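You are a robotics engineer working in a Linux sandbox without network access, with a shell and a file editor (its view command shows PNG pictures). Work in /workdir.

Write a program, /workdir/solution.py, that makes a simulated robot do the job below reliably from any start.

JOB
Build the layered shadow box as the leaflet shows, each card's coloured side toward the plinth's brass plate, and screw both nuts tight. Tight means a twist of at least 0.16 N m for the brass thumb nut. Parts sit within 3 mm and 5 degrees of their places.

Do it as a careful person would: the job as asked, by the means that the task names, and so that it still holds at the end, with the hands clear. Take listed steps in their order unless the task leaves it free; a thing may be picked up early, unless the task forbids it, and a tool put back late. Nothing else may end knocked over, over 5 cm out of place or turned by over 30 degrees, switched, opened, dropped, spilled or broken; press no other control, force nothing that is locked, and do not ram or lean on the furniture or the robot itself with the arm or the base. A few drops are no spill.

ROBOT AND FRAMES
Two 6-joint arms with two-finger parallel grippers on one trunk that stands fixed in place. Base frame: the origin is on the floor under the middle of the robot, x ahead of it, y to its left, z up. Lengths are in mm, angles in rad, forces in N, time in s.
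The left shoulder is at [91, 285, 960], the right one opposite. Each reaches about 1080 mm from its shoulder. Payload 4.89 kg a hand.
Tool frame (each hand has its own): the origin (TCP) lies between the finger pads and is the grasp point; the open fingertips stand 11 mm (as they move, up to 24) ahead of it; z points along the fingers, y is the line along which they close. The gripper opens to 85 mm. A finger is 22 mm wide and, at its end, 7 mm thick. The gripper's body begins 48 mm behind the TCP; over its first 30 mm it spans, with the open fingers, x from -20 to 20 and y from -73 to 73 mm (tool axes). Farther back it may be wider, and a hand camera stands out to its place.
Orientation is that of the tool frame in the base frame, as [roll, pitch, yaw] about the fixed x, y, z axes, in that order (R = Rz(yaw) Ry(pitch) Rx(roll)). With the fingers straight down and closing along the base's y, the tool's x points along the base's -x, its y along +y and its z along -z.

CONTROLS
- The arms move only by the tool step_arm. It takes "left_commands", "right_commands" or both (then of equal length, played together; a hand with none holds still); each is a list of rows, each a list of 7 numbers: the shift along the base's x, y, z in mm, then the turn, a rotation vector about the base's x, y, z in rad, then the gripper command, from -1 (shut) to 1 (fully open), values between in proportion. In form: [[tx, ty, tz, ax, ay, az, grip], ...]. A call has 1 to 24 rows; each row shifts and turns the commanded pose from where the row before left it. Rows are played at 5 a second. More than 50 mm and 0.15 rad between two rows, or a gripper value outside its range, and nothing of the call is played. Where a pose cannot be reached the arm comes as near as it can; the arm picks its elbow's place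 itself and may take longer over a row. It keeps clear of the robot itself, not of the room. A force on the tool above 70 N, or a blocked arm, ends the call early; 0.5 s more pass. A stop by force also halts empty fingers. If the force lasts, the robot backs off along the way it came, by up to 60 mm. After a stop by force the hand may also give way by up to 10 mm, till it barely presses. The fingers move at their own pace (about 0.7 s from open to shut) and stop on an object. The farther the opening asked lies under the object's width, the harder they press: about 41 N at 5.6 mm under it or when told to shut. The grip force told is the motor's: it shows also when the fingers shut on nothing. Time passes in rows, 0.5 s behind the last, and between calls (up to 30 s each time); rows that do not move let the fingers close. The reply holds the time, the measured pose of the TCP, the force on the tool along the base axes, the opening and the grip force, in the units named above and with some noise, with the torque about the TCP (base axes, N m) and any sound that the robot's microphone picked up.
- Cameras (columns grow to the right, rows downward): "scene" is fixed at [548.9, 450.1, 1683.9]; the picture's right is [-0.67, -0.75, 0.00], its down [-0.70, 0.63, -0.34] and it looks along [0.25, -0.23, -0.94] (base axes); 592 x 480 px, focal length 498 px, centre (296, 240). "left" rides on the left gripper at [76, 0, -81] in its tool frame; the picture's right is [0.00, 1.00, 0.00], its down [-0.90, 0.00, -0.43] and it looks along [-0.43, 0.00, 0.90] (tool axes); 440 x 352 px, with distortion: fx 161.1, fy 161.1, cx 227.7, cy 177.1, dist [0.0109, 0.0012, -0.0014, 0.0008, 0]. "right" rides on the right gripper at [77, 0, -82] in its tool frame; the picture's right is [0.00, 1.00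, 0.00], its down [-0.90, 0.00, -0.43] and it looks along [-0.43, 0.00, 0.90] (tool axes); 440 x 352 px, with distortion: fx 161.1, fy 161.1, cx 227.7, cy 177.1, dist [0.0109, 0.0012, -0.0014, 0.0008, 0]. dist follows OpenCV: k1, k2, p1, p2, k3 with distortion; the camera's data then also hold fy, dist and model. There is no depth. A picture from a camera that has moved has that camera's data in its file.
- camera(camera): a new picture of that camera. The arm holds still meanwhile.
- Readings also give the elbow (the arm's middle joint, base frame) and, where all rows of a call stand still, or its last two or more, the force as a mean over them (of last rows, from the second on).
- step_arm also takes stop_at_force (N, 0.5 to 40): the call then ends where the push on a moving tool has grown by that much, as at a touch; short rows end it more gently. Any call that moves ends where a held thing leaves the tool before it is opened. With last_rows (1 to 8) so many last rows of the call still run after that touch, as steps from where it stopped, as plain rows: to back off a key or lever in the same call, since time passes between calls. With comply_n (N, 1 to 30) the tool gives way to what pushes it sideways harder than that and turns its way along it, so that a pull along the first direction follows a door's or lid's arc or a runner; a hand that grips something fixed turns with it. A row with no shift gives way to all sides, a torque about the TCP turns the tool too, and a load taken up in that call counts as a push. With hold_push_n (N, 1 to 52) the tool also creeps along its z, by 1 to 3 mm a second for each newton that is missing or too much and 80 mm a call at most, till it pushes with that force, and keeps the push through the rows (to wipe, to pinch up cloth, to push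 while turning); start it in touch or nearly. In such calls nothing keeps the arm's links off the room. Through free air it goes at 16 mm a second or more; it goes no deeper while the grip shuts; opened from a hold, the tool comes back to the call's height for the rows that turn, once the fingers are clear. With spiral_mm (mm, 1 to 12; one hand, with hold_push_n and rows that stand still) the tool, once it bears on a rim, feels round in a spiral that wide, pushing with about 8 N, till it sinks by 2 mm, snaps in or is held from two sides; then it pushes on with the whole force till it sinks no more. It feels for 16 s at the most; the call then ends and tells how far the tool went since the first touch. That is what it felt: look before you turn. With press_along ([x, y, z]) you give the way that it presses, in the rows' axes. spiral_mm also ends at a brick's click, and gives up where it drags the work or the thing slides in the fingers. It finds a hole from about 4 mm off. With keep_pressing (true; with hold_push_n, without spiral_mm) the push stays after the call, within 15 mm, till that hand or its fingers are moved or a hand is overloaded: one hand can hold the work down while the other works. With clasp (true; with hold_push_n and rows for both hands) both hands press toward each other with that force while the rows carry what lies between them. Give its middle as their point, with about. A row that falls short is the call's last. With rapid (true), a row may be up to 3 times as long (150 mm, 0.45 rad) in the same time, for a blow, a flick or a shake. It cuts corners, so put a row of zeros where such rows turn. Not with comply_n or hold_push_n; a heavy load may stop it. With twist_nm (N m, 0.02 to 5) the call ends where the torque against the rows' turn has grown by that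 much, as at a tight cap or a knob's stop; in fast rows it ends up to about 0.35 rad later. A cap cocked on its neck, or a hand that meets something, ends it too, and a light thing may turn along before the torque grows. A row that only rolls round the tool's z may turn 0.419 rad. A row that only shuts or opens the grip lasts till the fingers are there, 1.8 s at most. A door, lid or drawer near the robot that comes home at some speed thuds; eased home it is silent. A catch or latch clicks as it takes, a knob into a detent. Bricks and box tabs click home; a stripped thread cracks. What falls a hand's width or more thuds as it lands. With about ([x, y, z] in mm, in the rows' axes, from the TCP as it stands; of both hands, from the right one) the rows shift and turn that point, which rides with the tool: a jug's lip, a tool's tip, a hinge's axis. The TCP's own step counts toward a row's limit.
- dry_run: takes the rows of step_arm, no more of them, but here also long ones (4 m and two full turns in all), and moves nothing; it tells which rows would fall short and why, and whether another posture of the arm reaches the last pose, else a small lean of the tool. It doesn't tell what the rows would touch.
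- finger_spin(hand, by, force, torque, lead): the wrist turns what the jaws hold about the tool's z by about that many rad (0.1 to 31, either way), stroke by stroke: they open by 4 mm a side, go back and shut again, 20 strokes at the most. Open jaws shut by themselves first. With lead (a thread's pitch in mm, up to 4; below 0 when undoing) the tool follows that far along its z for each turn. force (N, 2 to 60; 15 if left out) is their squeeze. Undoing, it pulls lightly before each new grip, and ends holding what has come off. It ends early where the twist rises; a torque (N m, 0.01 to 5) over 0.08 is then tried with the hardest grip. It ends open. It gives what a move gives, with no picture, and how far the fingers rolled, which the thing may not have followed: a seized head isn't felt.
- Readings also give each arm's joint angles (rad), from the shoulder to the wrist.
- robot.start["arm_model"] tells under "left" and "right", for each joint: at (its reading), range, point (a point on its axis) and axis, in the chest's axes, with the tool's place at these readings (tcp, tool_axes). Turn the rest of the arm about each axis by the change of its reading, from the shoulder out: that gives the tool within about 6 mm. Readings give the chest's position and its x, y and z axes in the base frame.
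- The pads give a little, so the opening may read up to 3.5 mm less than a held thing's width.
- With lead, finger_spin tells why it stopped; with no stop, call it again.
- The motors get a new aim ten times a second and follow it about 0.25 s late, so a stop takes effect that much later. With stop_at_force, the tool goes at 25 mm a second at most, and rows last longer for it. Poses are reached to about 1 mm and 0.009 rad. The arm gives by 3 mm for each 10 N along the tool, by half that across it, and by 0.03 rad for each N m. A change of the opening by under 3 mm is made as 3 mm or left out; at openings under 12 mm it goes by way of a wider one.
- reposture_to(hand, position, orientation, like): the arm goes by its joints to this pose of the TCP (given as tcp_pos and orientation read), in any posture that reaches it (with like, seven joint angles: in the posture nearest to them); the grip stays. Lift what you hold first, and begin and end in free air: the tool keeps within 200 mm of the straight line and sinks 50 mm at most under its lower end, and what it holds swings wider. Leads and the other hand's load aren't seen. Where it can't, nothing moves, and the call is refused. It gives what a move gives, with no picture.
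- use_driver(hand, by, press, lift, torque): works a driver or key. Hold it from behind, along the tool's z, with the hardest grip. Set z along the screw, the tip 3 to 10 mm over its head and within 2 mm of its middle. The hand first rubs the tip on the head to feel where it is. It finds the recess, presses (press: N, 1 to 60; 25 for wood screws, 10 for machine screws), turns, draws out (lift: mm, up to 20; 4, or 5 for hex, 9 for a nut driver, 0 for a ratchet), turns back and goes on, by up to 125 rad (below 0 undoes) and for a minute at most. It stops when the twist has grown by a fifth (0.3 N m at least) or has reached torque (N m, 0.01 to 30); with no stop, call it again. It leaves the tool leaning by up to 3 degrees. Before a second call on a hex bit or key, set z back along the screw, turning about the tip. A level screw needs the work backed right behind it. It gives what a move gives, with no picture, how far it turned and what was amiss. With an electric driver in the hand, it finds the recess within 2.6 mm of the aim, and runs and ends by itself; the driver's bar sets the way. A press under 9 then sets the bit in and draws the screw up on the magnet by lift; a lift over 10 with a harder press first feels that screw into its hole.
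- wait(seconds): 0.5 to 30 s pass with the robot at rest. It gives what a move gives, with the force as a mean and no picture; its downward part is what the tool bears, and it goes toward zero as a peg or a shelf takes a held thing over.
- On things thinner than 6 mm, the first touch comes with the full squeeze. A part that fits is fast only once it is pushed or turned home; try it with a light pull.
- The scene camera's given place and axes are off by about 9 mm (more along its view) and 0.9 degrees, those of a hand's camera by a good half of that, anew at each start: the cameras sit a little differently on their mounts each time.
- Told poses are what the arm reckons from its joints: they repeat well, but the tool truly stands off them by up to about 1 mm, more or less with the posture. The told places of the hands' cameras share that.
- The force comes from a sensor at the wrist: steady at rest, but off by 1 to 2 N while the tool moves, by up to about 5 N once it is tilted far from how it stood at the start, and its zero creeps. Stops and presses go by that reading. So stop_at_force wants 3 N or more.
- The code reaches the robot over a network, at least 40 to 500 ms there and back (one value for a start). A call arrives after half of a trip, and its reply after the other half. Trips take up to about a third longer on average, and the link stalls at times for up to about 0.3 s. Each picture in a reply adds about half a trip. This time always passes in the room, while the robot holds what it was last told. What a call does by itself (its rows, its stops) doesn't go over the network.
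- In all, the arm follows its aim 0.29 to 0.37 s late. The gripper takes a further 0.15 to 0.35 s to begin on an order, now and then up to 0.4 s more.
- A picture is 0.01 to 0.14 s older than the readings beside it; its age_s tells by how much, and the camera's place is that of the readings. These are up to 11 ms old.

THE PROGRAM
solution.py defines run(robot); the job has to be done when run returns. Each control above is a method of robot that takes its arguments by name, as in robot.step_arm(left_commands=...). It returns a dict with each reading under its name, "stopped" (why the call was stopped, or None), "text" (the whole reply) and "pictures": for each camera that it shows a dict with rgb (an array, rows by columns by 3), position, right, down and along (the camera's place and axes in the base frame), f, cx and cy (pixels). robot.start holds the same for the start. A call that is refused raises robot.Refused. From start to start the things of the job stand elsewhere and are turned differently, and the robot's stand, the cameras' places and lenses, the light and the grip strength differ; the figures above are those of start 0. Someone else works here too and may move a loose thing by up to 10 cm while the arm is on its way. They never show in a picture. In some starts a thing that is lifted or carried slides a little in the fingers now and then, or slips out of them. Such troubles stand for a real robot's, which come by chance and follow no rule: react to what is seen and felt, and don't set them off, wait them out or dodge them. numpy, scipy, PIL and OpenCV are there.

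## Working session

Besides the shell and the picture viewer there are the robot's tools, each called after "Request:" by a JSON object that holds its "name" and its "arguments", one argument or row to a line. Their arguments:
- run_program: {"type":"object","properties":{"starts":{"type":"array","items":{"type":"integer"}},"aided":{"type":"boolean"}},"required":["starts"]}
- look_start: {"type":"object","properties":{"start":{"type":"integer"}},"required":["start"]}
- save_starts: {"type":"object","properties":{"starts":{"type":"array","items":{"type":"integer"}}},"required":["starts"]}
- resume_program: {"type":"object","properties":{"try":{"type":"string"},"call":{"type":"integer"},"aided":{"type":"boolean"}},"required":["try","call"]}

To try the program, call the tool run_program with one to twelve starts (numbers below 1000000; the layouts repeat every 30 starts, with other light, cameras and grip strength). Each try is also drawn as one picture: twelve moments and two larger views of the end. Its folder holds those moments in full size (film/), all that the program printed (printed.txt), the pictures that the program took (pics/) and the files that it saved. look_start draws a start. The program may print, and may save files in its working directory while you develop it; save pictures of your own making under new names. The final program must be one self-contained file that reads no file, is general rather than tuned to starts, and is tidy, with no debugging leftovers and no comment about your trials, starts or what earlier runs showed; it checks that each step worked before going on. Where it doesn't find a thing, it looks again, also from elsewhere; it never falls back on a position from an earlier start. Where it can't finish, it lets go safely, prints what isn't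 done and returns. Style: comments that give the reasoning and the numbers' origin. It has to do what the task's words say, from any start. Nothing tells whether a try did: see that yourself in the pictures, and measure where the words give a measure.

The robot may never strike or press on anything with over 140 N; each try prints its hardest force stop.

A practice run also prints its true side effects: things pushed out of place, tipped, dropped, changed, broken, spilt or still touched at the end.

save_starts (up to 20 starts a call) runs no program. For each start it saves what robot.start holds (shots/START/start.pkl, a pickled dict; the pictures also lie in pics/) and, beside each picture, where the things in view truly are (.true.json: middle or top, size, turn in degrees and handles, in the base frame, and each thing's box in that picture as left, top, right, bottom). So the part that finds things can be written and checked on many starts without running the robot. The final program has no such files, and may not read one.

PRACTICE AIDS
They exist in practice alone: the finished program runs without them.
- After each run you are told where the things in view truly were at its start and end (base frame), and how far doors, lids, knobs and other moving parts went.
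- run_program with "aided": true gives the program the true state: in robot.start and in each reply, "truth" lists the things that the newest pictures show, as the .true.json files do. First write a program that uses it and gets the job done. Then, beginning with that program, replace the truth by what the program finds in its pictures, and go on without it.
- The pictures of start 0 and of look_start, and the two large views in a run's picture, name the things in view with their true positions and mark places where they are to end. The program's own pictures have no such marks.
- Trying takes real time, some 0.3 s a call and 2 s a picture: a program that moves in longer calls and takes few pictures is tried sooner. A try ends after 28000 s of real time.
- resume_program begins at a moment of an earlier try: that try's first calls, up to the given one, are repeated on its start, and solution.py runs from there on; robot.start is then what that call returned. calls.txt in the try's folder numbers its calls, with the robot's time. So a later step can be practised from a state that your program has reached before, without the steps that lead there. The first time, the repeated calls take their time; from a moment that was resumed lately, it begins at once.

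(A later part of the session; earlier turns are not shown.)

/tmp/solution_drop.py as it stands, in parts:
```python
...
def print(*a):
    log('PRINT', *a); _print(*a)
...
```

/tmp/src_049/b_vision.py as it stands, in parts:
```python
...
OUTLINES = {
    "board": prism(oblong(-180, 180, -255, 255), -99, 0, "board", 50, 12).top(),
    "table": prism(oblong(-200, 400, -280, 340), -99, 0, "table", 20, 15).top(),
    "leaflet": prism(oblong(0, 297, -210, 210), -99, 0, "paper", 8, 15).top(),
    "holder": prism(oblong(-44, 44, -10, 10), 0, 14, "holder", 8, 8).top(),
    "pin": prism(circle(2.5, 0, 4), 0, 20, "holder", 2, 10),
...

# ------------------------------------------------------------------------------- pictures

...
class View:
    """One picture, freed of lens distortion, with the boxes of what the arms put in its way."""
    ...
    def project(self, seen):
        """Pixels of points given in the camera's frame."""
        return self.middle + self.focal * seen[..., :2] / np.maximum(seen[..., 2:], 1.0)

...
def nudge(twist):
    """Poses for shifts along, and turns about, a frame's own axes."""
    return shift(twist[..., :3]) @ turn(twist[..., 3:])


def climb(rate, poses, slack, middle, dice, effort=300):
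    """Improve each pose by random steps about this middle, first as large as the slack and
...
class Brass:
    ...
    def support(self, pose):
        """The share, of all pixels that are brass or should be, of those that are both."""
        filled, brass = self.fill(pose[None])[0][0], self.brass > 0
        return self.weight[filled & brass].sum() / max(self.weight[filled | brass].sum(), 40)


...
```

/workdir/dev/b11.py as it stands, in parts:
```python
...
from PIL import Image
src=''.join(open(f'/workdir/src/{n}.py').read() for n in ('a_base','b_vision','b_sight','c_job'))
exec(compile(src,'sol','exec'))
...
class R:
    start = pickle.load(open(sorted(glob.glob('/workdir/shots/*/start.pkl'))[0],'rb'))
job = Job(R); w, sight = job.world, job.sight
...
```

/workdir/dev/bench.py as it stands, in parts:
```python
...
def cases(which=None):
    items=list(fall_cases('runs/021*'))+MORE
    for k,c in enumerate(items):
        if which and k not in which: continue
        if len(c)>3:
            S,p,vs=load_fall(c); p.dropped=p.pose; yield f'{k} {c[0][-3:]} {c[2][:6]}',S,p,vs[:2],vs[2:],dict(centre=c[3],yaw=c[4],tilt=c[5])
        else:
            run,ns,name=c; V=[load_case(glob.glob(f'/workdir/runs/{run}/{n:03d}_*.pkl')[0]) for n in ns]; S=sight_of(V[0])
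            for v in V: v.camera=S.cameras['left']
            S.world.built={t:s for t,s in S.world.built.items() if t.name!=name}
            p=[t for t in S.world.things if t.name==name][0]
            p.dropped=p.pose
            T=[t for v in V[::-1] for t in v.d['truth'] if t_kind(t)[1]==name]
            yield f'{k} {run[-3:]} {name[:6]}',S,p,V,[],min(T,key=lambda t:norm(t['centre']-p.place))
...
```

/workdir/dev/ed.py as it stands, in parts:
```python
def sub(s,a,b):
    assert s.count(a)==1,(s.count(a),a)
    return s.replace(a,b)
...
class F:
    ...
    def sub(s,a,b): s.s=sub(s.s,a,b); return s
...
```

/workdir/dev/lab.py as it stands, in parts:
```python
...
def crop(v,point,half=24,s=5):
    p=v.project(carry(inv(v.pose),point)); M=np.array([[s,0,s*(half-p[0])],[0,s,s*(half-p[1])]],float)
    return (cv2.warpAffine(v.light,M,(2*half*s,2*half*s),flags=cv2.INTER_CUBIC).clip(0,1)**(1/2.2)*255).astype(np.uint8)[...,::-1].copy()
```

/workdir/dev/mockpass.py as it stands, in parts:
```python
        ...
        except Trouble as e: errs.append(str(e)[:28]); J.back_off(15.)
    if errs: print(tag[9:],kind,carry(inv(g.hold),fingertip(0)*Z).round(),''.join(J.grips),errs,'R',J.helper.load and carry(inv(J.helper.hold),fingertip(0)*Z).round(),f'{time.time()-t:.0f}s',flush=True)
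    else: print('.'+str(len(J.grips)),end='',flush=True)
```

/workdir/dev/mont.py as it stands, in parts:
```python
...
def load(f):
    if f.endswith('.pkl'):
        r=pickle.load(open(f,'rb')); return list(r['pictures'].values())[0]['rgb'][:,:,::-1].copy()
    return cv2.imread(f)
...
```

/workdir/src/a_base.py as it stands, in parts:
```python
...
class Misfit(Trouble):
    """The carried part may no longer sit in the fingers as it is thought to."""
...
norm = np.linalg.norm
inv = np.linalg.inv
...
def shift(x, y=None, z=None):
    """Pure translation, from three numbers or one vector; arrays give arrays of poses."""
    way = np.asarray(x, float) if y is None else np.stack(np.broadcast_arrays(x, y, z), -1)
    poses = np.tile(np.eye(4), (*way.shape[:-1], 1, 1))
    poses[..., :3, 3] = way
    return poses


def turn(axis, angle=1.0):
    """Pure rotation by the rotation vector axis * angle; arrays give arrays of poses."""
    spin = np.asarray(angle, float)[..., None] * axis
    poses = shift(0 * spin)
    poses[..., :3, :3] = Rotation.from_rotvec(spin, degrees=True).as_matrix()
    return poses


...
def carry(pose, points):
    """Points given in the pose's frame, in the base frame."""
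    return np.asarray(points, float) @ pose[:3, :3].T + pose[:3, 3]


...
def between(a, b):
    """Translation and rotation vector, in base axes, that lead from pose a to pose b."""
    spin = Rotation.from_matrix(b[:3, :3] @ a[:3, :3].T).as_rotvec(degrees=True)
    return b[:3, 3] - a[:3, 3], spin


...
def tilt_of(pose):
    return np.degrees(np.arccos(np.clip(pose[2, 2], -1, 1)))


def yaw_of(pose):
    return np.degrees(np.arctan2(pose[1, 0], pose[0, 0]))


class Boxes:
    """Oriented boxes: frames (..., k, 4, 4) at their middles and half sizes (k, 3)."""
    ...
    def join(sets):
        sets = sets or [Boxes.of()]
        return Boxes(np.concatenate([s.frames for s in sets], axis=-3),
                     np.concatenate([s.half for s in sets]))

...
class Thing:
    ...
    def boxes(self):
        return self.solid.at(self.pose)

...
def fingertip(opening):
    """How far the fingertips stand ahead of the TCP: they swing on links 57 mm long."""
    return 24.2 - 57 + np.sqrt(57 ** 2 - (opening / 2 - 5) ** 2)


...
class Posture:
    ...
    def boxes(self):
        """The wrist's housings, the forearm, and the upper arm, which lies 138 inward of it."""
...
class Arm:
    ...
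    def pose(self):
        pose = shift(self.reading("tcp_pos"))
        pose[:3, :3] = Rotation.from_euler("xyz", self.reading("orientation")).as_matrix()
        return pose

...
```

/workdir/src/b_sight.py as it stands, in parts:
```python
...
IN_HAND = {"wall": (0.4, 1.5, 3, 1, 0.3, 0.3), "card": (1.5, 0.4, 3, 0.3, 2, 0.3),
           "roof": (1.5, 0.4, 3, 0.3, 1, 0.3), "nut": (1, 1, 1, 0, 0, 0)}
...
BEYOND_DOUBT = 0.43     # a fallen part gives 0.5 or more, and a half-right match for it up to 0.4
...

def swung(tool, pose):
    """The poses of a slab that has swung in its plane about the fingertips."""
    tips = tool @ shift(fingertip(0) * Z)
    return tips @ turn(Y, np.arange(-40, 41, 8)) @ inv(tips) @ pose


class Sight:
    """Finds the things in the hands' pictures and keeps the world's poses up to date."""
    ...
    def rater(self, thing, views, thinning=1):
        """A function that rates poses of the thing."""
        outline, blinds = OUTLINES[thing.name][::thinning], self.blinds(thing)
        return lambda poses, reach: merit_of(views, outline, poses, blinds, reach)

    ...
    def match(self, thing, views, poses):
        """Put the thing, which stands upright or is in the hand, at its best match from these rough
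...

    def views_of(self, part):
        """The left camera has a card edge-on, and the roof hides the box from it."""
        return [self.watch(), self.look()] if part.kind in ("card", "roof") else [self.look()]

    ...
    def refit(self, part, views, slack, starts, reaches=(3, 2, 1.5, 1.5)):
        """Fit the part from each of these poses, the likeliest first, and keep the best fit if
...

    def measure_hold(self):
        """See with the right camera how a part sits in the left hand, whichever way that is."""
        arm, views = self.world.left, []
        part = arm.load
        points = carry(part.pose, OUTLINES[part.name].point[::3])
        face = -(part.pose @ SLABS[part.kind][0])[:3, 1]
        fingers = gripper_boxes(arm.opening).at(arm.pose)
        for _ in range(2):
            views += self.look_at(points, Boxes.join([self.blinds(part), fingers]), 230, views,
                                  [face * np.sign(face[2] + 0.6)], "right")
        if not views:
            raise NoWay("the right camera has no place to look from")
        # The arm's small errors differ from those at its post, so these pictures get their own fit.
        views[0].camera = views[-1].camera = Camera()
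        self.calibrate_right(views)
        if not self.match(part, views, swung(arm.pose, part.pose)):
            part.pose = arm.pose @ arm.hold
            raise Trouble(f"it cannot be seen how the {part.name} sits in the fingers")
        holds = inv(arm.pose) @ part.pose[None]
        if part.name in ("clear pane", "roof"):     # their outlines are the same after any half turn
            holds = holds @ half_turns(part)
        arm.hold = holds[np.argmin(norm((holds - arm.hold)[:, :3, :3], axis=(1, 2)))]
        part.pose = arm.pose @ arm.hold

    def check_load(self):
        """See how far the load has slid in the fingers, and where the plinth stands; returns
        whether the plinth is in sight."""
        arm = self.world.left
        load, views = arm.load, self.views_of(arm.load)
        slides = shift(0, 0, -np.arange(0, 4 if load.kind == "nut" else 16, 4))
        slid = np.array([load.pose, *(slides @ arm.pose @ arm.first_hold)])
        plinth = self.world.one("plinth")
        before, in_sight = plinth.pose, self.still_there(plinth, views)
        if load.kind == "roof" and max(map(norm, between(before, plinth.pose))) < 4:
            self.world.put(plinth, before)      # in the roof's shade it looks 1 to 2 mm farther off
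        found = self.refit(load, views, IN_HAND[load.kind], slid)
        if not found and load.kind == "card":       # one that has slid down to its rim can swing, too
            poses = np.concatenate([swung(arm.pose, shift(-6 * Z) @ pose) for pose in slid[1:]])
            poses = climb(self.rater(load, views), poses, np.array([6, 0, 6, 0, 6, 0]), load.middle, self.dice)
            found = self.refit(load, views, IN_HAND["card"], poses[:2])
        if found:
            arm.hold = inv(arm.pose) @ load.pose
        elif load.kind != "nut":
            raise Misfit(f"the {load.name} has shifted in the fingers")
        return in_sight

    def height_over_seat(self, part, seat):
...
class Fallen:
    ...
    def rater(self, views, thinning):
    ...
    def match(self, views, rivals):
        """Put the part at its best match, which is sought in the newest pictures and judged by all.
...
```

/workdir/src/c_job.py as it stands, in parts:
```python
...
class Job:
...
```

```bash
cd /workdir; cp /tmp/solution_049.py solution.py; r=$(ls -d runs/*_start530 | tail -1); echo $r; grep -v " match \| confirm " $r/log.txt | cut -c1-210 | head -90
```

```text
runs/054_start530
t=26 #5 calibrate   sup 0.65  (16s)
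t=63 #7 hunt True nut [639.1 503.3 756.5] yaw 0.6 tilt 0.0 | err [ 0.1 -1.7  0.5] yaw 104.0 tilt 0 sup 0.90  (21s)
t=74 #9 hunt True nut [958.1 545.4 747.5] yaw -1.5 tilt 0.0 | err [ 0.1 -1.6  0.5] yaw 123.0 tilt 0 sup 0.90  (10s)
PRINT SKEWED wall (10, 9, 3) 0
t=101 #11 check_load raised wall [854.7 321.1 956.4] yaw -90.0 tilt 0.2 | err [-16.3  -0.9   1.4] yaw -90.0 tilt 9 sup 0.30  (1s)
PRINT Trying again, because the wall has shifted in the fingers.
t=114 #13 calibrate_right  wall [689.1 213.2 994.1] yaw -130.1 tilt 0.2 | err [-12.9   8.2   2.1] yaw -130.0 tilt 8 sup 0.16  (4s)
t=114 #13 measure_hold  wall [699.  203.6 995.3] yaw -130.0 tilt 8.7 | err [-3.  -1.4  3.3] yaw -130.0 tilt 8 sup 0.54  (12s)
t=125 #14 check_load True wall [854.8 321.4 953. ] yaw -90.0 tilt 0.1 | err [-0.2 -0.6  3. ] yaw -90.0 tilt 3 sup 0.51  (1s)
   t=134.4 stopped: stopped in row 2 (left hand): the force on the tool changed by as much as was asked; the c tcp [847.3 321.5 992.5]
   spiral  [848.7 320.  976.4]
   t=139.9 stopped: stopped in row 3 (left hand): it sank and bears again, or is held from two sides; the comm tcp [848.7 320.  976.4]
   t=141.1 stopped: stopped in row 3 (left hand): the force on the tool changed by as much as was asked; the c tcp [848.8 320.  976.4]
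   spiral  [846.7 320.7 915.8]
t=154 #14 thread  wall [855.  320.  823.2] yaw -90.0 tilt 1.1 | err [   0.    -2.  -126.8] yaw -90.0 tilt 3 sup 0.51  (62s)
t=158 #15 height_over_seat 0.5 wall [855.2 320.9 819.5] yaw -90.2 tilt 0.0 | err [ 0.2 -1.1  0.5] yaw -90.0 tilt 0 sup 0.77  (1s)
PRINT SKEWED wall (30, 20, 6) 0
t=181 #17 check_load raised wall [853.7 186.5 956.2] yaw 89.7 tilt 0.0 | err [-40.3  -0.5  -5.8] yaw 90.0 tilt 20 sup 0.24  (1s)
PRINT Trying again, because the wall has shifted in the fingers.
t=196 #19 calibrate_right  wall [690.  213.7 993.2] yaw -130.1 tilt 0.2 | err [ 30.  -26.3  -5.8] yaw -130.0 tilt 20 sup 0.45  (3s)
t=196 #19 measure_hold raised wall [690.1 213.8 993. ] yaw -130.2 tilt 0.2 | err [ 30.1 -26.2  -6. ] yaw -130.0 tilt 20 sup 0.25  (12s)
PRINT Trying again, because it cannot be seen how the wall sits in the fingers.
t=213 #21 calibrate_right  wall [689.3 212.6 993.9] yaw -130.2 tilt 0.2 | err [ 30.3 -26.4  -6.1] yaw -130.0 tilt 20 sup 0.44  (4s)
t=213 #21 measure_hold raised wall [689.1 212.7 993.9] yaw -130.2 tilt 0.2 | err [ 30.1 -26.3  -6.1] yaw -130.0 tilt 20 sup 0.30  (13s)
PRINT Trying again, because it cannot be seen how the wall sits in the fingers.
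t=230 #23 calibrate_right  wall [689.1 212.5 993. ] yaw -130.2 tilt 0.3 | err [ 30.1 -26.5  -6. ] yaw -130.0 tilt 20 sup 0.44  (4s)
t=230 #23 measure_hold raised wall [689.4 212.2 993.2] yaw -130.2 tilt 0.3 | err [ 30.4 -26.8  -5.8] yaw -130.0 tilt 20 sup 0.25  (13s)
PRINT Trying again, because it cannot be seen how the wall sits in the fingers.
t=246 #25 calibrate_right  wall [690.  213.2 993.3] yaw -130.2 tilt 0.3 | err [ 30.  -26.8  -5.7] yaw -130.0 tilt 20 sup 0.46  (3s)
t=246 #25 measure_hold raised wall [689.8 213.2 993.2] yaw -130.2 tilt 0.3 | err [ 29.8 -26.8  -5.8] yaw -130.0 tilt 20 sup 0.28  (13s)
PRINT Trying again, because it cannot be seen how the wall sits in the fingers.
t=263 #27 calibrate_right  wall [689.6 212.6 993.6] yaw -130.2 tilt 0.3 | err [ 30.6 -26.4  -6.4] yaw -130.0 tilt 20 sup 0.46  (3s)
t=263 #27 measure_hold  wall [693.7 221.  983.8] yaw 51.4 tilt 20.4 | err [ 34.7 -18.  -16.2] yaw -130.0 tilt 20 sup 0.32  (13s)
t=294 GRIP right wall top=False w=20 tip 0 at [ 0.  37.  19.5] z [ 6.5  5.8 -4.9] left [-1.4  1.  -1.7] opening 21.2 F [ 6.6 -0.6  4.2]
t=318 GRIP left wall top=True w=20.0 tip 0 at [ 0.  0. 72.] z [ 2.6 -4.9 -8.3] left [ 0.3 -1.   0.5] opening 20.0 F [-0.1 -2.1  0.5]
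t=334 #29 calibrate_right  wall [689.1 213.9 994.4] yaw -129.9 tilt 0.1 | err [-37.9  28.9   7.4] yaw 51.0 tilt 9 sup 0.48  (3s)
t=334 #29 measure_hold raised wall [689.5 213.8 994.4] yaw -130.0 tilt 0.0 | err [-37.5  28.8   7.4] yaw 51.0 tilt 9 sup 0.28  (14s)
PRINT Trying again, because it cannot be seen how the wall sits in the fingers.
t=351 #31 calibrate_right  wall [690.1 212.2 993.6] yaw -130.0 tilt 0.0 | err [-35.9  28.2   6.6] yaw 51.0 tilt 9 sup 0.48  (3s)
t=351 #31 measure_hold raised wall [689.1 212.5 994.1] yaw -130.0 tilt 0.0 | err [-36.9  28.5   7.1] yaw 51.0 tilt 9 sup 0.25  (13s)
PRINT Trying again, because it cannot be seen how the wall sits in the fingers.
t=367 #33 calibrate_right  wall [690.1 212.2 993.3] yaw -130.0 tilt 0.0 | err [-36.9  28.2   7.3] yaw 51.0 tilt 9 sup 0.46  (3s)
t=367 #33 measure_hold  wall [725.3 184.1 989.2] yaw -138.4 tilt 4.8 | err [-1.7  0.1  3.2] yaw 51.0 tilt 9 sup 0.31  (13s)
t=391 GRIP right wall top=False w=20 tip 0 at [ 0.  42.6 21.6] z [ 6.2  7.3 -2.9] left [-1.4  1.   0.4] opening 21.6 F [ 0.8 -0.5  0.3]
t=411 GRIP left wall top=True w=20.0 tip 0 at [ 0.  0. 72.] z [-5.4 -3.6 -7.6] left [0.8 0.3 0.7] opening 20.3 F [ 0.4 -0.4  1.2]
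t=427 #35 calibrate_right  wall [690.  213.2 993.8] yaw -129.8 tilt 0.1 | err [-1.   0.2  3.8] yaw 50.0 tilt 4 sup 0.49  (4s)
t=427 #35 measure_hold  wall [691.9 213.3 993.1] yaw 49.9 tilt 3.8 | err [0.9 0.3 3.1] yaw 50.0 tilt 4 sup 0.48  (14s)
t=461 GRIP right wall top=False w=20 tip 0 at [ 0.  37.   6.8] z [ 3.   8.  -5.3] left [-0.3  0.7  0.1] opening 20.0 F [2.3 1.3 1.1]
t=482 GRIP left wall top=True w=20.0 tip 0 at [ 0.  0. 72.] z [-0.9 -5.4 -8.4] left [ 0.5 -0.9 -0.5] opening 20.0 F [ 1.2 -2.6  0.6]
t=497 #37 calibrate_right  wall [689.8 213.4 993.8] yaw -129.9 tilt 0.2 | err [-0.2 -0.6  1.8] yaw -130.0 tilt 0 sup 0.52  (4s)
t=497 #37 measure_hold  wall [689.9 211.8 995.7] yaw -129.9 tilt 0.6 | err [-0.1 -2.2  3.7] yaw -130.0 tilt 0 sup 0.47  (12s)
t=510 #38 check_load True wall [854.  186.3 952.4] yaw 90.1 tilt 0.2 | err [-1.  -1.7  0.4] yaw 90.0 tilt 1 sup 0.60  (1s)
t=526 #38 thread  wall [854.  186.7 821.6] yaw 89.6 tilt 0.2 | err [  -1.    -1.3 -130.4] yaw 90.0 tilt 1 sup 0.60  (16s)
t=529 #39 height_over_seat -0.0 wall [854.7 186.6 819.5] yaw 89.8 tilt 0.0 | err [-0.3 -1.4  0.5] yaw 90.0 tilt 0 sup 0.76  (1s)
t=534 #40 calibrate_right   sup 0.60  (2s)
t=555 #43 check_load True yellow card [896.8 251.4 935.5] yaw -90.5 tilt 0.5 | err [-0.2 -1.6  0.5] yaw -90.0 tilt 0 sup 0.76  (2s)
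t=572 #45 height_over_seat 0.3 yellow card [896.6 253.6 819. ] yaw -90.3 tilt 0.0 | err [-0.4 -0.4 -0. ] yaw -90.0 tilt 0 sup 0.69  (1s)
PRINT SKEWED pink card (25, 25, 3) 0
t=591 #48 check_load True pink card [882.  214.  948.2] yaw -90.2 tilt 25.1 | err [ 0.  -1.   0.2] yaw -90.0 tilt 25 sup 0.65  (4s)
t=596 #50 check_load True pink card [883.5 254.  936.6] yaw -90.3 tilt 0.3 | err [ 0.5 -1.   0.6] yaw -90.0 tilt 0 sup 0.70  (2s)
t=613 #52 height_over_seat 0.3 pink card [882.  253.8 819. ] yaw -90.1 tilt 0.0 | err [-0.  -1.2 -0. ] yaw -90.0 tilt 0 sup 0.48  (1s)
t=629 #55 check_load True purple card [868.4 253.8 936.7] yaw -90.1 tilt 0.5 | err [-0.6 -1.2  0.7] yaw -90.0 tilt 1 sup 0.64  (2s)
t=646 #57 height_over_seat 0.1 purple card [868.5 254.  819. ] yaw -90.1 tilt 0.0 | err [-0.5 -1.  -0. ] yaw -90.0 tilt 0 sup 0.40  (1s)
t=672 #60 check_load True blue card [854.8 254.6 937.1] yaw -89.9 tilt 0.2 | err [-0.2 -1.4  0.1] yaw -90.0 tilt 0 sup 0.67  (2s)
t=689 #62 height_over_seat 0.3 blue card [855.2 254.1 819. ] yaw -90.1 tilt 0.0 | err [ 0.2 -0.9 -0. ] yaw -90.0 tilt 0 sup 0.40  (1s)
t=719 #65 check_load True green card [841.3 254.8 935.1] yaw -90.1 tilt 0.2 | err [-0.7 -1.2  0.1] yaw -90.0 tilt 0 sup 0.65  (2s)
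t=737 #67 height_over_seat 0.2 green card [840.1 253.9 819. ] yaw -90.2 tilt 0.0 | err [-0.9 -1.1 -0. ] yaw -90.0 tilt 0 sup 0.48  (1s)
t=753 #70 check_load True black card [825.4 254.2 936.1] yaw -90.1 tilt 0.5 | err [-0.6 -0.8  0.1] yaw -90.0 tilt 0 sup 0.71  (2s)
t=770 #72 height_over_seat inf black card [826.4 253.8 819. ] yaw -90.0 tilt 0.0 | err [ 0.4 -1.2 -0. ] yaw -90.0 tilt 0 sup 0.29  (1s)
   t=777.9 stopped: stopped in row 23 (left hand): the force on the tool changed by as much as was asked; the  tcp [827.  253.3 892.8]
t=779 #72 press_home True black card [826.4 253.8 819. ] yaw -90.0 tilt 0.0 | err [ 0.4 -1.2 -0. ] yaw -90.0 tilt 0 sup 0.29  (10s)
PRINT SKEWED clear pane (25, 25, 3) 2
t=797 #75 check_load True clear pane [812.4 253.9 934. ] yaw -89.9 tilt 0.3 | err [-0.6  5.9  8. ] yaw -90.0 tilt 25 sup 0.32  (2s)
   t=809.0 stopped: stopped in row 6 (left hand): the force on the tool changed by as much as was asked; the c tcp [814.1 255.  956.1]
PRINT Trying again, because the clear pane does not go into its grooves.
t=813 #77 check_load True clear pane [813.6 253.3 934.7] yaw -90.2 tilt 1.4 | err [-0.4  3.3  5.7] yaw -90.0 tilt 25 sup 0.35  (2s)
   t=822.5 stopped: stopped in row 6 (left hand): the force on the tool changed by as much as was asked; the c tcp [814.  257.6 958. ]
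PRINT Trying again, because the clear pane does not go into its grooves.
t=827 #79 check_load True clear pane [814.  253.8 933.7] yaw -90.2 tilt 0.4 | err [-1.   2.8  2.7] yaw -90.0 tilt 24 sup 0.32  (2s)
   t=838.6 stopped: stopped in row 7 (left hand): the force on the tool changed by as much as was asked; the c tcp [813.9 257.8 957.8]
PRINT Trying again, because the clear pane does not go into its grooves.
t=843 #81 check_load True clear pane [813.3 253.9 933.9] yaw -90.0 tilt 0.1 | err [-0.7  2.9 -0.1] yaw -90.0 tilt 23 sup 0.36  (2s)
   t=851.2 stopped: stopped in row 7 (left hand): the force on the tool changed by as much as was asked; the c tcp [814.4 258.4 957.9]
PRINT Trying again, because the clear pane does not go into its grooves.
t=855 #83 check_load True clear pane [813.  253.  934.5] yaw -90.0 tilt 0.9 | err [-1.   2.  -0.5] yaw -90.0 tilt 24 sup 0.35  (2s)
   t=867.8 stopped: stopped in row 8 (left hand): the force on the tool changed by as much as was asked; the c tcp [813.2 258.7 958.2]
PRINT Trying again, because the clear pane does not go into its grooves.
t=872 #85 check_load True clear pane [813.8 253.8 933.7] yaw -89.9 tilt 0.4 | err [-1.2  1.8 -3.3] yaw -91.0 tilt 23 sup 0.37  (2s)
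   t=881.9 stopped: stopped in row 8 (left hand): the force on the tool changed by as much as was asked; the c tcp [813.7 259.8 958.4]
PRINT Trying again, because the clear pane does not go into its grooves.
```

```bash
cd /workdir; grep -n "swung" src/*.py dev/mock*.py; sed -n '/^def nudge/,/^def /p' src/b_vision.py; python - <<'EOF'
exec(open('/workdir/dev/ed.py').read())
with F('b_sight') as f:
    f.sub('''def swung(tool, pose):
    """The poses of a slab that has swung in its plane about the fingertips."""
    tips = tool @ shift(fingertip(0) * Z)
    return tips @ turn(Y, np.arange(-40, 41, 8)) @ inv(tips) @ pose


''','')
    f.sub('''    def measure_hold(self):
''','''    def shifted_poses(self, part, views):
        """The best matches, best first, for a part that may have slid and swung between the left
        hand's pads. It is lost once it has slid by half its width, or out by their 20 mm of hold."""
        tips = self.world.left.pose @ shift(fingertip(0) * Z)
        hold, rate_part = inv(tips) @ part.pose, self.rater(part, views, 1 + len(OUTLINES[part.name].point) // 100)

        def rate(poses, reach):
            return rate_part(poses @ hold, reach)

        poses = tips @ nudge(self.dice.uniform((-50, 0, -10, 0, -45, 0), (50, 0, 20, 0, 45, 0), (6000, 6)))
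        poses = poses[np.argsort(-rate(poses, 5.0))[:12]]
        return climb(rate, poses, np.array([5, 0, 5, 0, 4, 0]), 0 * Z, self.dice) @ hold

    def measure_hold(self):
''')
    f.sub('''        if not self.match(part, views, swung(arm.pose, part.pose)):
''','''        if not self.match(part, views, np.array([part.pose, *self.shifted_poses(part, views)])):
''')
    f.sub('''        if not found and load.kind == "card":       # one that has slid down to its rim can swing, too
            poses = np.concatenate([swung(arm.pose, shift(-6 * Z) @ pose) for pose in slid[1:]])
            poses = climb(self.rater(load, views), poses, np.array([6, 0, 6, 0, 6, 0]), load.middle, self.dice)
            found = self.refit(load, views, IN_HAND["card"], poses[:2])
        if found:
            arm.hold = inv(arm.pose) @ load.pose
        elif load.kind != "nut":
            raise Misfit(f"the {load.name} has shifted in the fingers")
        return in_sight
''','''        if load.kind != "nut" and self.support([load], views) < BEYOND_DOUBT:
            # One that has swung still matches in part. A wall is seen edge-on, which does not tell how far.
            starts = np.array([load.pose, *self.shifted_poses(load, views)[:2]])
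            found = load.kind != "wall" and self.refit(load, views, IN_HAND[load.kind], starts)
            if not found:
                raise Misfit(f"the {load.name} has shifted in the fingers")
        if found:
            arm.hold = inv(arm.pose) @ load.pose
        return in_sight
''')
EOF
cat > dev/b12.py <<'EOF'
import sys, json, time, pickle, glob, re
import numpy as np
src=''.join(open(f'{sys.argv[1]}/{n}.py').read() for n in ('a_base','b_vision','b_sight','c_job'))
exec(compile(src,'sol','exec'))
np.set_printoptions(precision=1, suppress=True, linewidth=200)
class R:
    start = pickle.load(open(sorted(glob.glob('/workdir/shots/*/start.pkl'))[0],'rb'))
NAMES={'yellow':'yellow card','pink':'pink card','purple':'purple card','blue':'blue card','green':'green card','black':'black card','pane':'clear pane','wall':'wall','roof':'roof','nut':'nut'}
def setup(files):
    ds=[pickle.load(open(f,'rb')) for f in files]; d=ds[-1]
    job=Job(R); w,s=job.world,job.sight
    w.things=[Thing(*t) for t in d['things']]; w.built={w.things[i]:p for i,p in d['built'].items()}
    for k,(p,c) in d['cameras'].items(): s.cameras[k].pose,s.cameras[k].white=p,c
    views=[]
    for f,x in zip(files,ds):
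        w.readings=x['state']; hand=f[:-4].split('_')[-1]; arms=Boxes.join([w.left.boxes(),w.right.boxes()])
        views.append(View(x['pictures'][hand],s.cameras[hand],Boxes(arms.frames[0],arms.half)))
    a=w.left; a.load=w.things[d['load']]; a.hold=a.first_hold=d['hold']
    return w,s,views,[t for x in ds for t in x.get('truth',[])]
def report(tag,w,s,views,truth,out,t):
    th=w.left.load; h={'wall':101,'card':100,'roof':38,'nut':15}[th.kind]; mid=carry(th.pose,(0,0,h/2))
    c=[x for x in truth if any(k in x['name'] and v==th.name for k,v in NAMES.items())]
    e=''
    if c:
        x=min(c,key=lambda x:norm(x['centre']-mid)); e=f"err {mid-x['centre']} true yaw {x['yaw']} tilt {x['tilt']}"
    print(tag,th.name,out,f'sup {s.support([th],views):.2f} yaw {yaw_of(th.pose):.0f} tilt {tilt_of(th.pose):.1f} moved {norm(th.place-w.before[:3,3]):.1f}',e,f'{time.time()-t:.0f}s',flush=True)
for arg in sys.argv[2:]:
    run,*nums=arg.split(':')
    for n in map(int,nums):
        f=glob.glob(f'/workdir/runs/{run}/{n:03d}_*.pkl')[0]; prev=glob.glob(f'/workdir/runs/{run}/{n-1:03d}_*.pkl')[0]
        two='measure_hold' in f or prev.endswith('right.pkl') and 'watch' in prev and 'views_of' in f
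        w,s,views,truth=setup([prev,f] if two else [f]); t=time.time(); w.before=w.left.load.pose
        try:
            if 'measure_hold' in f:
                it=iter(views); s.look_at=lambda *a,**k:[next(it)]; out=s.measure_hold()
            else:
                s.views_of=lambda p:views; out=s.check_load()
        except Trouble as e: out=type(e).__name__
        report(f'{run} {f.split("/")[-1][:11]}',w,s,views,truth,out,t)
EOF
export OMP_NUM_THREADS=1 OPENBLAS_NUM_THREADS=1; ls runs/054_start530 | sed -n '11,16p;75,78p'; cd /tmp
python /workdir/dev/b12.py /workdir/src 054_start530:13:19:21:23:25 > o1 2>&1 &
python /workdir/dev/b12.py /workdir/src 054_start530:27:29:31:33:35:37 > o2 2>&1 &
python /workdir/dev/b12.py /workdir/src 054_start530:11:14:17:38:48:75:77:79:81:83:85 > o3 2>&1 &
wait; cat o1 o2 o3; cd /workdir; grep -H " check_load " runs/03[05]_*/log.txt | awk '{s=$(NF-1)+0; if (s<0.45) print $1,$2,$5,s}' | cut -c6-; grep -c measure_hold runs/0[23]*/log.txt | grep -v ":0"
```

```text
src/b_sight.py:51:def swung(tool, pose):
src/b_sight.py:52:    """The poses of a slab that has swung in its plane about the fingertips."""
src/b_sight.py:617:        if not self.match(part, views, swung(arm.pose, part.pose)):
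src/b_sight.py:639:            poses = np.concatenate([swung(arm.pose, shift(-6 * Z) @ pose) for pose in slid[1:]])
src/c_job.py:651:            # If it has swung in the pads, a corner hangs lower. So it is lifted well clear of
def nudge(twist):
    """Poses for shifts along, and turns about, a frame's own axes."""
    return shift(twist[..., :3]) @ turn(twist[..., 3:])


def climb(rate, poses, slack, middle, dice, effort=300):
010_confirm_left.pkl
011_views_of_left.pkl
012_measure_hold_right.pkl
013_measure_hold_right.pkl
014_views_of_left.pkl
015_views_of_left.pkl
074_watch_right.pkl
075_views_of_left.pkl
076_watch_right.pkl
077_views_of_left.pkl
054_start530 013_measure wall None sup 0.49 yaw -130 tilt 8.8 moved 22.2 err [-2.7 -0.6  3.2] true yaw -130.0 tilt 8 11s
054_start530 019_measure wall None sup 0.46 yaw -131 tilt 19.5 moved 57.3 err [-0.3 -1.5  3.4] true yaw -130.0 tilt 20 10s
054_start530 021_measure wall None sup 0.47 yaw -131 tilt 19.4 moved 57.2 err [-0.2 -2.1  3.8] true yaw -130.0 tilt 20 5s
054_start530 023_measure wall None sup 0.47 yaw -131 tilt 19.0 moved 57.3 err [-0.6 -2.   3.3] true yaw -130.0 tilt 20 5s
054_start530 025_measure wall None sup 0.48 yaw -131 tilt 19.2 moved 56.9 err [ 0.  -2.4  4.2] true yaw -130.0 tilt 20 5s
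054_start530 027_measure wall None sup 0.46 yaw -131 tilt 19.2 moved 57.3 err [ 0.2 -1.9  3.5] true yaw -130.0 tilt 20 9s
054_start530 029_measure wall None sup 0.50 yaw 52 tilt 8.9 moved 40.1 err [0.6 1.  2. ] true yaw 51.0 tilt 9 8s
054_start530 031_measure wall None sup 0.47 yaw 52 tilt 9.0 moved 39.7 err [2.  2.2 1.5] true yaw 51.0 tilt 9 6s
054_start530 033_measure wall None sup 0.53 yaw 51 tilt 8.8 moved 39.4 err [1.  0.5 3.1] true yaw 51.0 tilt 9 5s
054_start530 035_measure wall None sup 0.47 yaw 50 tilt 3.9 moved 2.3 err [1.1 0.2 3.1] true yaw 51.0 tilt 4 5s
054_start530 037_measure wall None sup 0.47 yaw -130 tilt 0.6 moved 3.0 err [-0.1 -2.4  3.9] true yaw -130.0 tilt 0 5s
054_start530 011_views_o wall Misfit sup 0.23 yaw -90 tilt 0.2 moved 0.0 err [-16.3  -0.9   1.4] true yaw -90.0 tilt 9 1s
054_start530 014_views_o wall True sup 0.49 yaw -90 tilt 0.1 moved 2.9 err [-0.2 -0.6  3. ] true yaw -90.0 tilt 3 0s
054_start530 017_views_o wall Misfit sup 0.15 yaw 90 tilt 0.0 moved 0.0 err [-40.3  -0.5  -5.8] true yaw 90.0 tilt 20 1s
054_start530 038_views_o wall True sup 0.60 yaw 90 tilt 0.2 moved 3.5 err [-1.  -1.7  0.4] true yaw 90.0 tilt 1 1s
054_start530 048_views_o pink card True sup 0.65 yaw -90 tilt 25.4 moved 63.3 err [ 0.  -1.1  0.2] true yaw -90.0 tilt 25 3s
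054_start530 075_views_o clear pane True sup 0.33 yaw -90 tilt 0.3 moved 2.0 err [-0.7  5.7  7.7] true yaw -90.0 tilt 25 2s
054_start530 077_views_o clear pane True sup 0.51 yaw -90 tilt 24.4 moved 9.5 err [ -0.  -11.   -4.6] true yaw -90.0 tilt 25 4s
054_start530 079_views_o clear pane True sup 0.50 yaw -90 tilt 23.2 moved 7.4 err [ -0.7 -14.2  -5.5] true yaw -90.0 tilt 24 3s
054_start530 081_views_o clear pane True sup 0.50 yaw -90 tilt 23.0 moved 5.0 err [ -0.4 -14.4  -6. ] true yaw -90.0 tilt 23 1s
054_start530 083_views_o clear pane True sup 0.52 yaw -90 tilt 23.9 moved 3.1 err [ -0.9 -14.9  -5.7] true yaw -90.0 tilt 24 3s
054_start530 085_views_o clear pane True sup 0.53 yaw -90 tilt 22.8 moved 2.1 err [ -1.  -16.7  -6.7] true yaw -91.0 tilt 23 2s
030_start407/log.txt:t=497 #56 clear 0.41
030_start407/log.txt:t=549 #61 roof 0.31
030_start407/log.txt:t=552 #63 roof 0.3
030_start408/log.txt:t=559 #57 clear 0.42
035_start421/log.txt:t=531 #52 clear 0.44
035_start435/log.txt:t=407 #51 clear 0.44
035_start440/log.txt:t=416 #40 green 0.21
035_start440/log.txt:t=426 #42 green 0.18
035_start440/log.txt:t=439 #44 green 0.15
035_start440/log.txt:t=454 #46 green 0.17
runs/022_start219/log.txt:1
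runs/022_start223/log.txt:10
runs/024_start279/log.txt:5
runs/024_start286/log.txt:1
runs/025_start300/log.txt:2
runs/025_start302/log.txt:2
runs/025_start307/log.txt:9
runs/025_start314/log.txt:1
runs/025_start321/log.txt:3
runs/026_start330/log.txt:4
runs/026_start334/log.txt:2
runs/026_start336/log.txt:2
runs/026_start339/log.txt:6
runs/026_start343/log.txt:9
runs/026_start347/log.txt:11
runs/026_start348/log.txt:9
runs/027_start361/log.txt:5
runs/027_start368/log.txt:4
runs/027_start373/log.txt:8
runs/027_start375/log.txt:5
runs/027_start379/log.txt:5
runs/027_start382/log.txt:3
runs/027_start386/log.txt:6
runs/035_start440/log.txt:1
```

```bash
cd /tmp; cat > b13.py <<'EOF'
import sys; sys.argv=['x','/workdir/src']
exec(open('/workdir/dev/b12.py').read())
from PIL import Image, ImageDraw
tiles=[]
for n in (75,79):
    fs=[glob.glob(f'/workdir/runs/054_start530/{k:03d}_*.pkl')[0] for k in (n-1,n)]
    w,s,views,truth=setup(fs); s.views_of=lambda p:views; th=w.left.load; base=th.pose
    c=s.shifted_poses(th,views); rate=s.rater(th,views)
    x=[t for t in truth if 'pane' in t['name']][-1]; print(x['centre'],x['tilt'])
    for p in c[:6]:
        th.pose=p; print('  ',carry(p,th.middle)-x['centre'],round(tilt_of(p),1),rate(p[None],2.0),round(s.support([th],views),2))
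    for sg in (1,-1):
        p=shift(x['centre'])@turn(Z,-90)@turn(Y,sg*x['tilt'])@shift(-th.middle); th.pose=p; s.refit(th,views,IN_HAND['card'],p[None]); print(' true',sg,carry(th.pose,th.middle)-x['centre'],rate(th.pose[None],2.0),rate(th.pose[None],5.0),round(s.support([th],views),2), between(np.eye(4),inv(w.left.pose@shift(fingertip(0)*Z))@th.pose@inv(base)@w.left.pose@shift(fingertip(0)*Z)))
    th.pose=base; s.check_load(); v=views[0]
    px=v.project(carry(inv(v.pose)@th.pose,OUTLINES[th.name].point)); m=px.mean(0).astype(int)
    im=Image.fromarray(np.uint8(255*v.light**(1/2.2))).crop((m[0]-70,m[1]-70,m[0]+70,m[1]+70)).resize((630,630),Image.BICUBIC); d=ImageDraw.Draw(im)
    for q in (px-m+70.5)*4.5: d.ellipse((q[0]-1,q[1]-1,q[0]+1,q[1]+1),fill='red')
    tiles.append(im)
W=Image.new('RGB',(1260,630)); W.paste(tiles[0],(0,0)); W.paste(tiles[1],(630,0)); W.save('/tmp/p.png')
EOF
export OMP_NUM_THREADS=1 OPENBLAS_NUM_THREADS=1; python b13.py; grep -n -A3 '"clear pane"' /workdir/src/a_base.py /workdir/src/b_vision.py | head -40; sed -n '/^def evidence/,/^def merit_of/p' /workdir/src/b_vision.py
```

```text
[813.0, 248.0, 926.0] 25
   [-0.2  1.1 -0.9] 23.2 [57.6] 0.28
   [-0.2  0.8 -1.3] 21.9 [56.3] 0.29
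   [-0.2  0.4 -0.8] 22.9 [56.6] 0.32
   [-0.2  2.  -1.4] 22.9 [57.4] 0.24
   [-0.2  0.2 -0.9] 23.3 [57.6] 0.32
   [-0.2  1.   0.4] 23.2 [54.8] 0.32
 true 1 [ 0.3 -0.2  0.3] [58.] [56.4] 0.46 (array([-18.7,   0.6,  12. ]), array([ 0.4, 24.9,  0.2]))
 true -1 [0. 0. 0.] [36.9] [42.4] 0.22 (array([ 6.1,  0.2, 12.3]), array([  0. , -24.9,   0. ]))
[815.0, 251.0, 931.0] 24
   [-0.8 -2.7 -1.1] 22.2 [52.1] 0.44
   [-0.9 -3.1  0.2] 21.7 [49.4] 0.43
   [-0.9 -3.8 -0. ] 22.5 [50.2] 0.37
   [-0.9 -3.3 -1.1] 22.0 [51.2] 0.38
   [-0.9 -3.3 -0.4] 21.2 [48.5] 0.38
   [-0.8 -3.  -2.5] 20.4 [49.7] 0.38
 true 1 [ 0.2 -1.   0.2] [60.5] [55.4] 0.5 (array([-17.8,   1.5,   7.7]), array([ 0.7, 24. , -0.1]))
 true -1 [0. 0. 0.] [31.5] [35.3] 0.23 (array([10.3,  0.8,  9.2]), array([ -0. , -24.1,  -0.3]))
/workdir/src/a_base.py:193:          "clear pane")
/workdir/src/a_base.py-194-
/workdir/src/a_base.py-195-# The lower edge of each card's window, from left to right as seen from its coloured side.
/workdir/src/a_base.py-196-SKYLINES = {
--
/workdir/src/b_vision.py:13:    "clear pane": (0.86, 0.94, 1.02), "sun": (1.2, 0.68, 0.33),
/workdir/src/b_vision.py-14-}
/workdir/src/b_vision.py-15-SIDE_LIGHT = np.array([0.64, 0.62, 0.585])      # what an upright face gets: less, and warmer
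/workdir/src/b_vision.py-16-
--
/workdir/src/b_vision.py:100:    if name != "clear pane":
/workdir/src/b_vision.py-101-        card.paint[:, 1] = PAINTS["card's back"]
/workdir/src/b_vision.py-102-    upright = turn(X, 90)[:3, :3].round()
/workdir/src/b_vision.py-103-    return Outline(*(array @ upright.T for array in card.arrays[:4]), card.paint)
def evidence(views, outline, poses, blinds, reach=2.0):
    """For each pose, the sum of what speaks for it, and the number of points in sight.

    A point counts 1 if the colour inside it is right and differs from that outside it.
    """
    total, count = np.zeros((2, len(poses)))
    for view in views:
        edges = view.edges(outline, poses, blinds)
        inside, outside = view.beside(edges, reach)
        match = likeness(inside, edges.colour)
        edge = np.clip(norm(inside - outside, axis=1) / 0.15, 0, 1)
        total += np.bincount(edges.pose, 0.15 * match + 0.1 * edge + 0.75 * match * edge, len(poses))
        count += np.bincount(edges.pose, minlength=len(poses))
    return total, count


def merit_of(views, outline, poses, blinds, reach=2.0):
```

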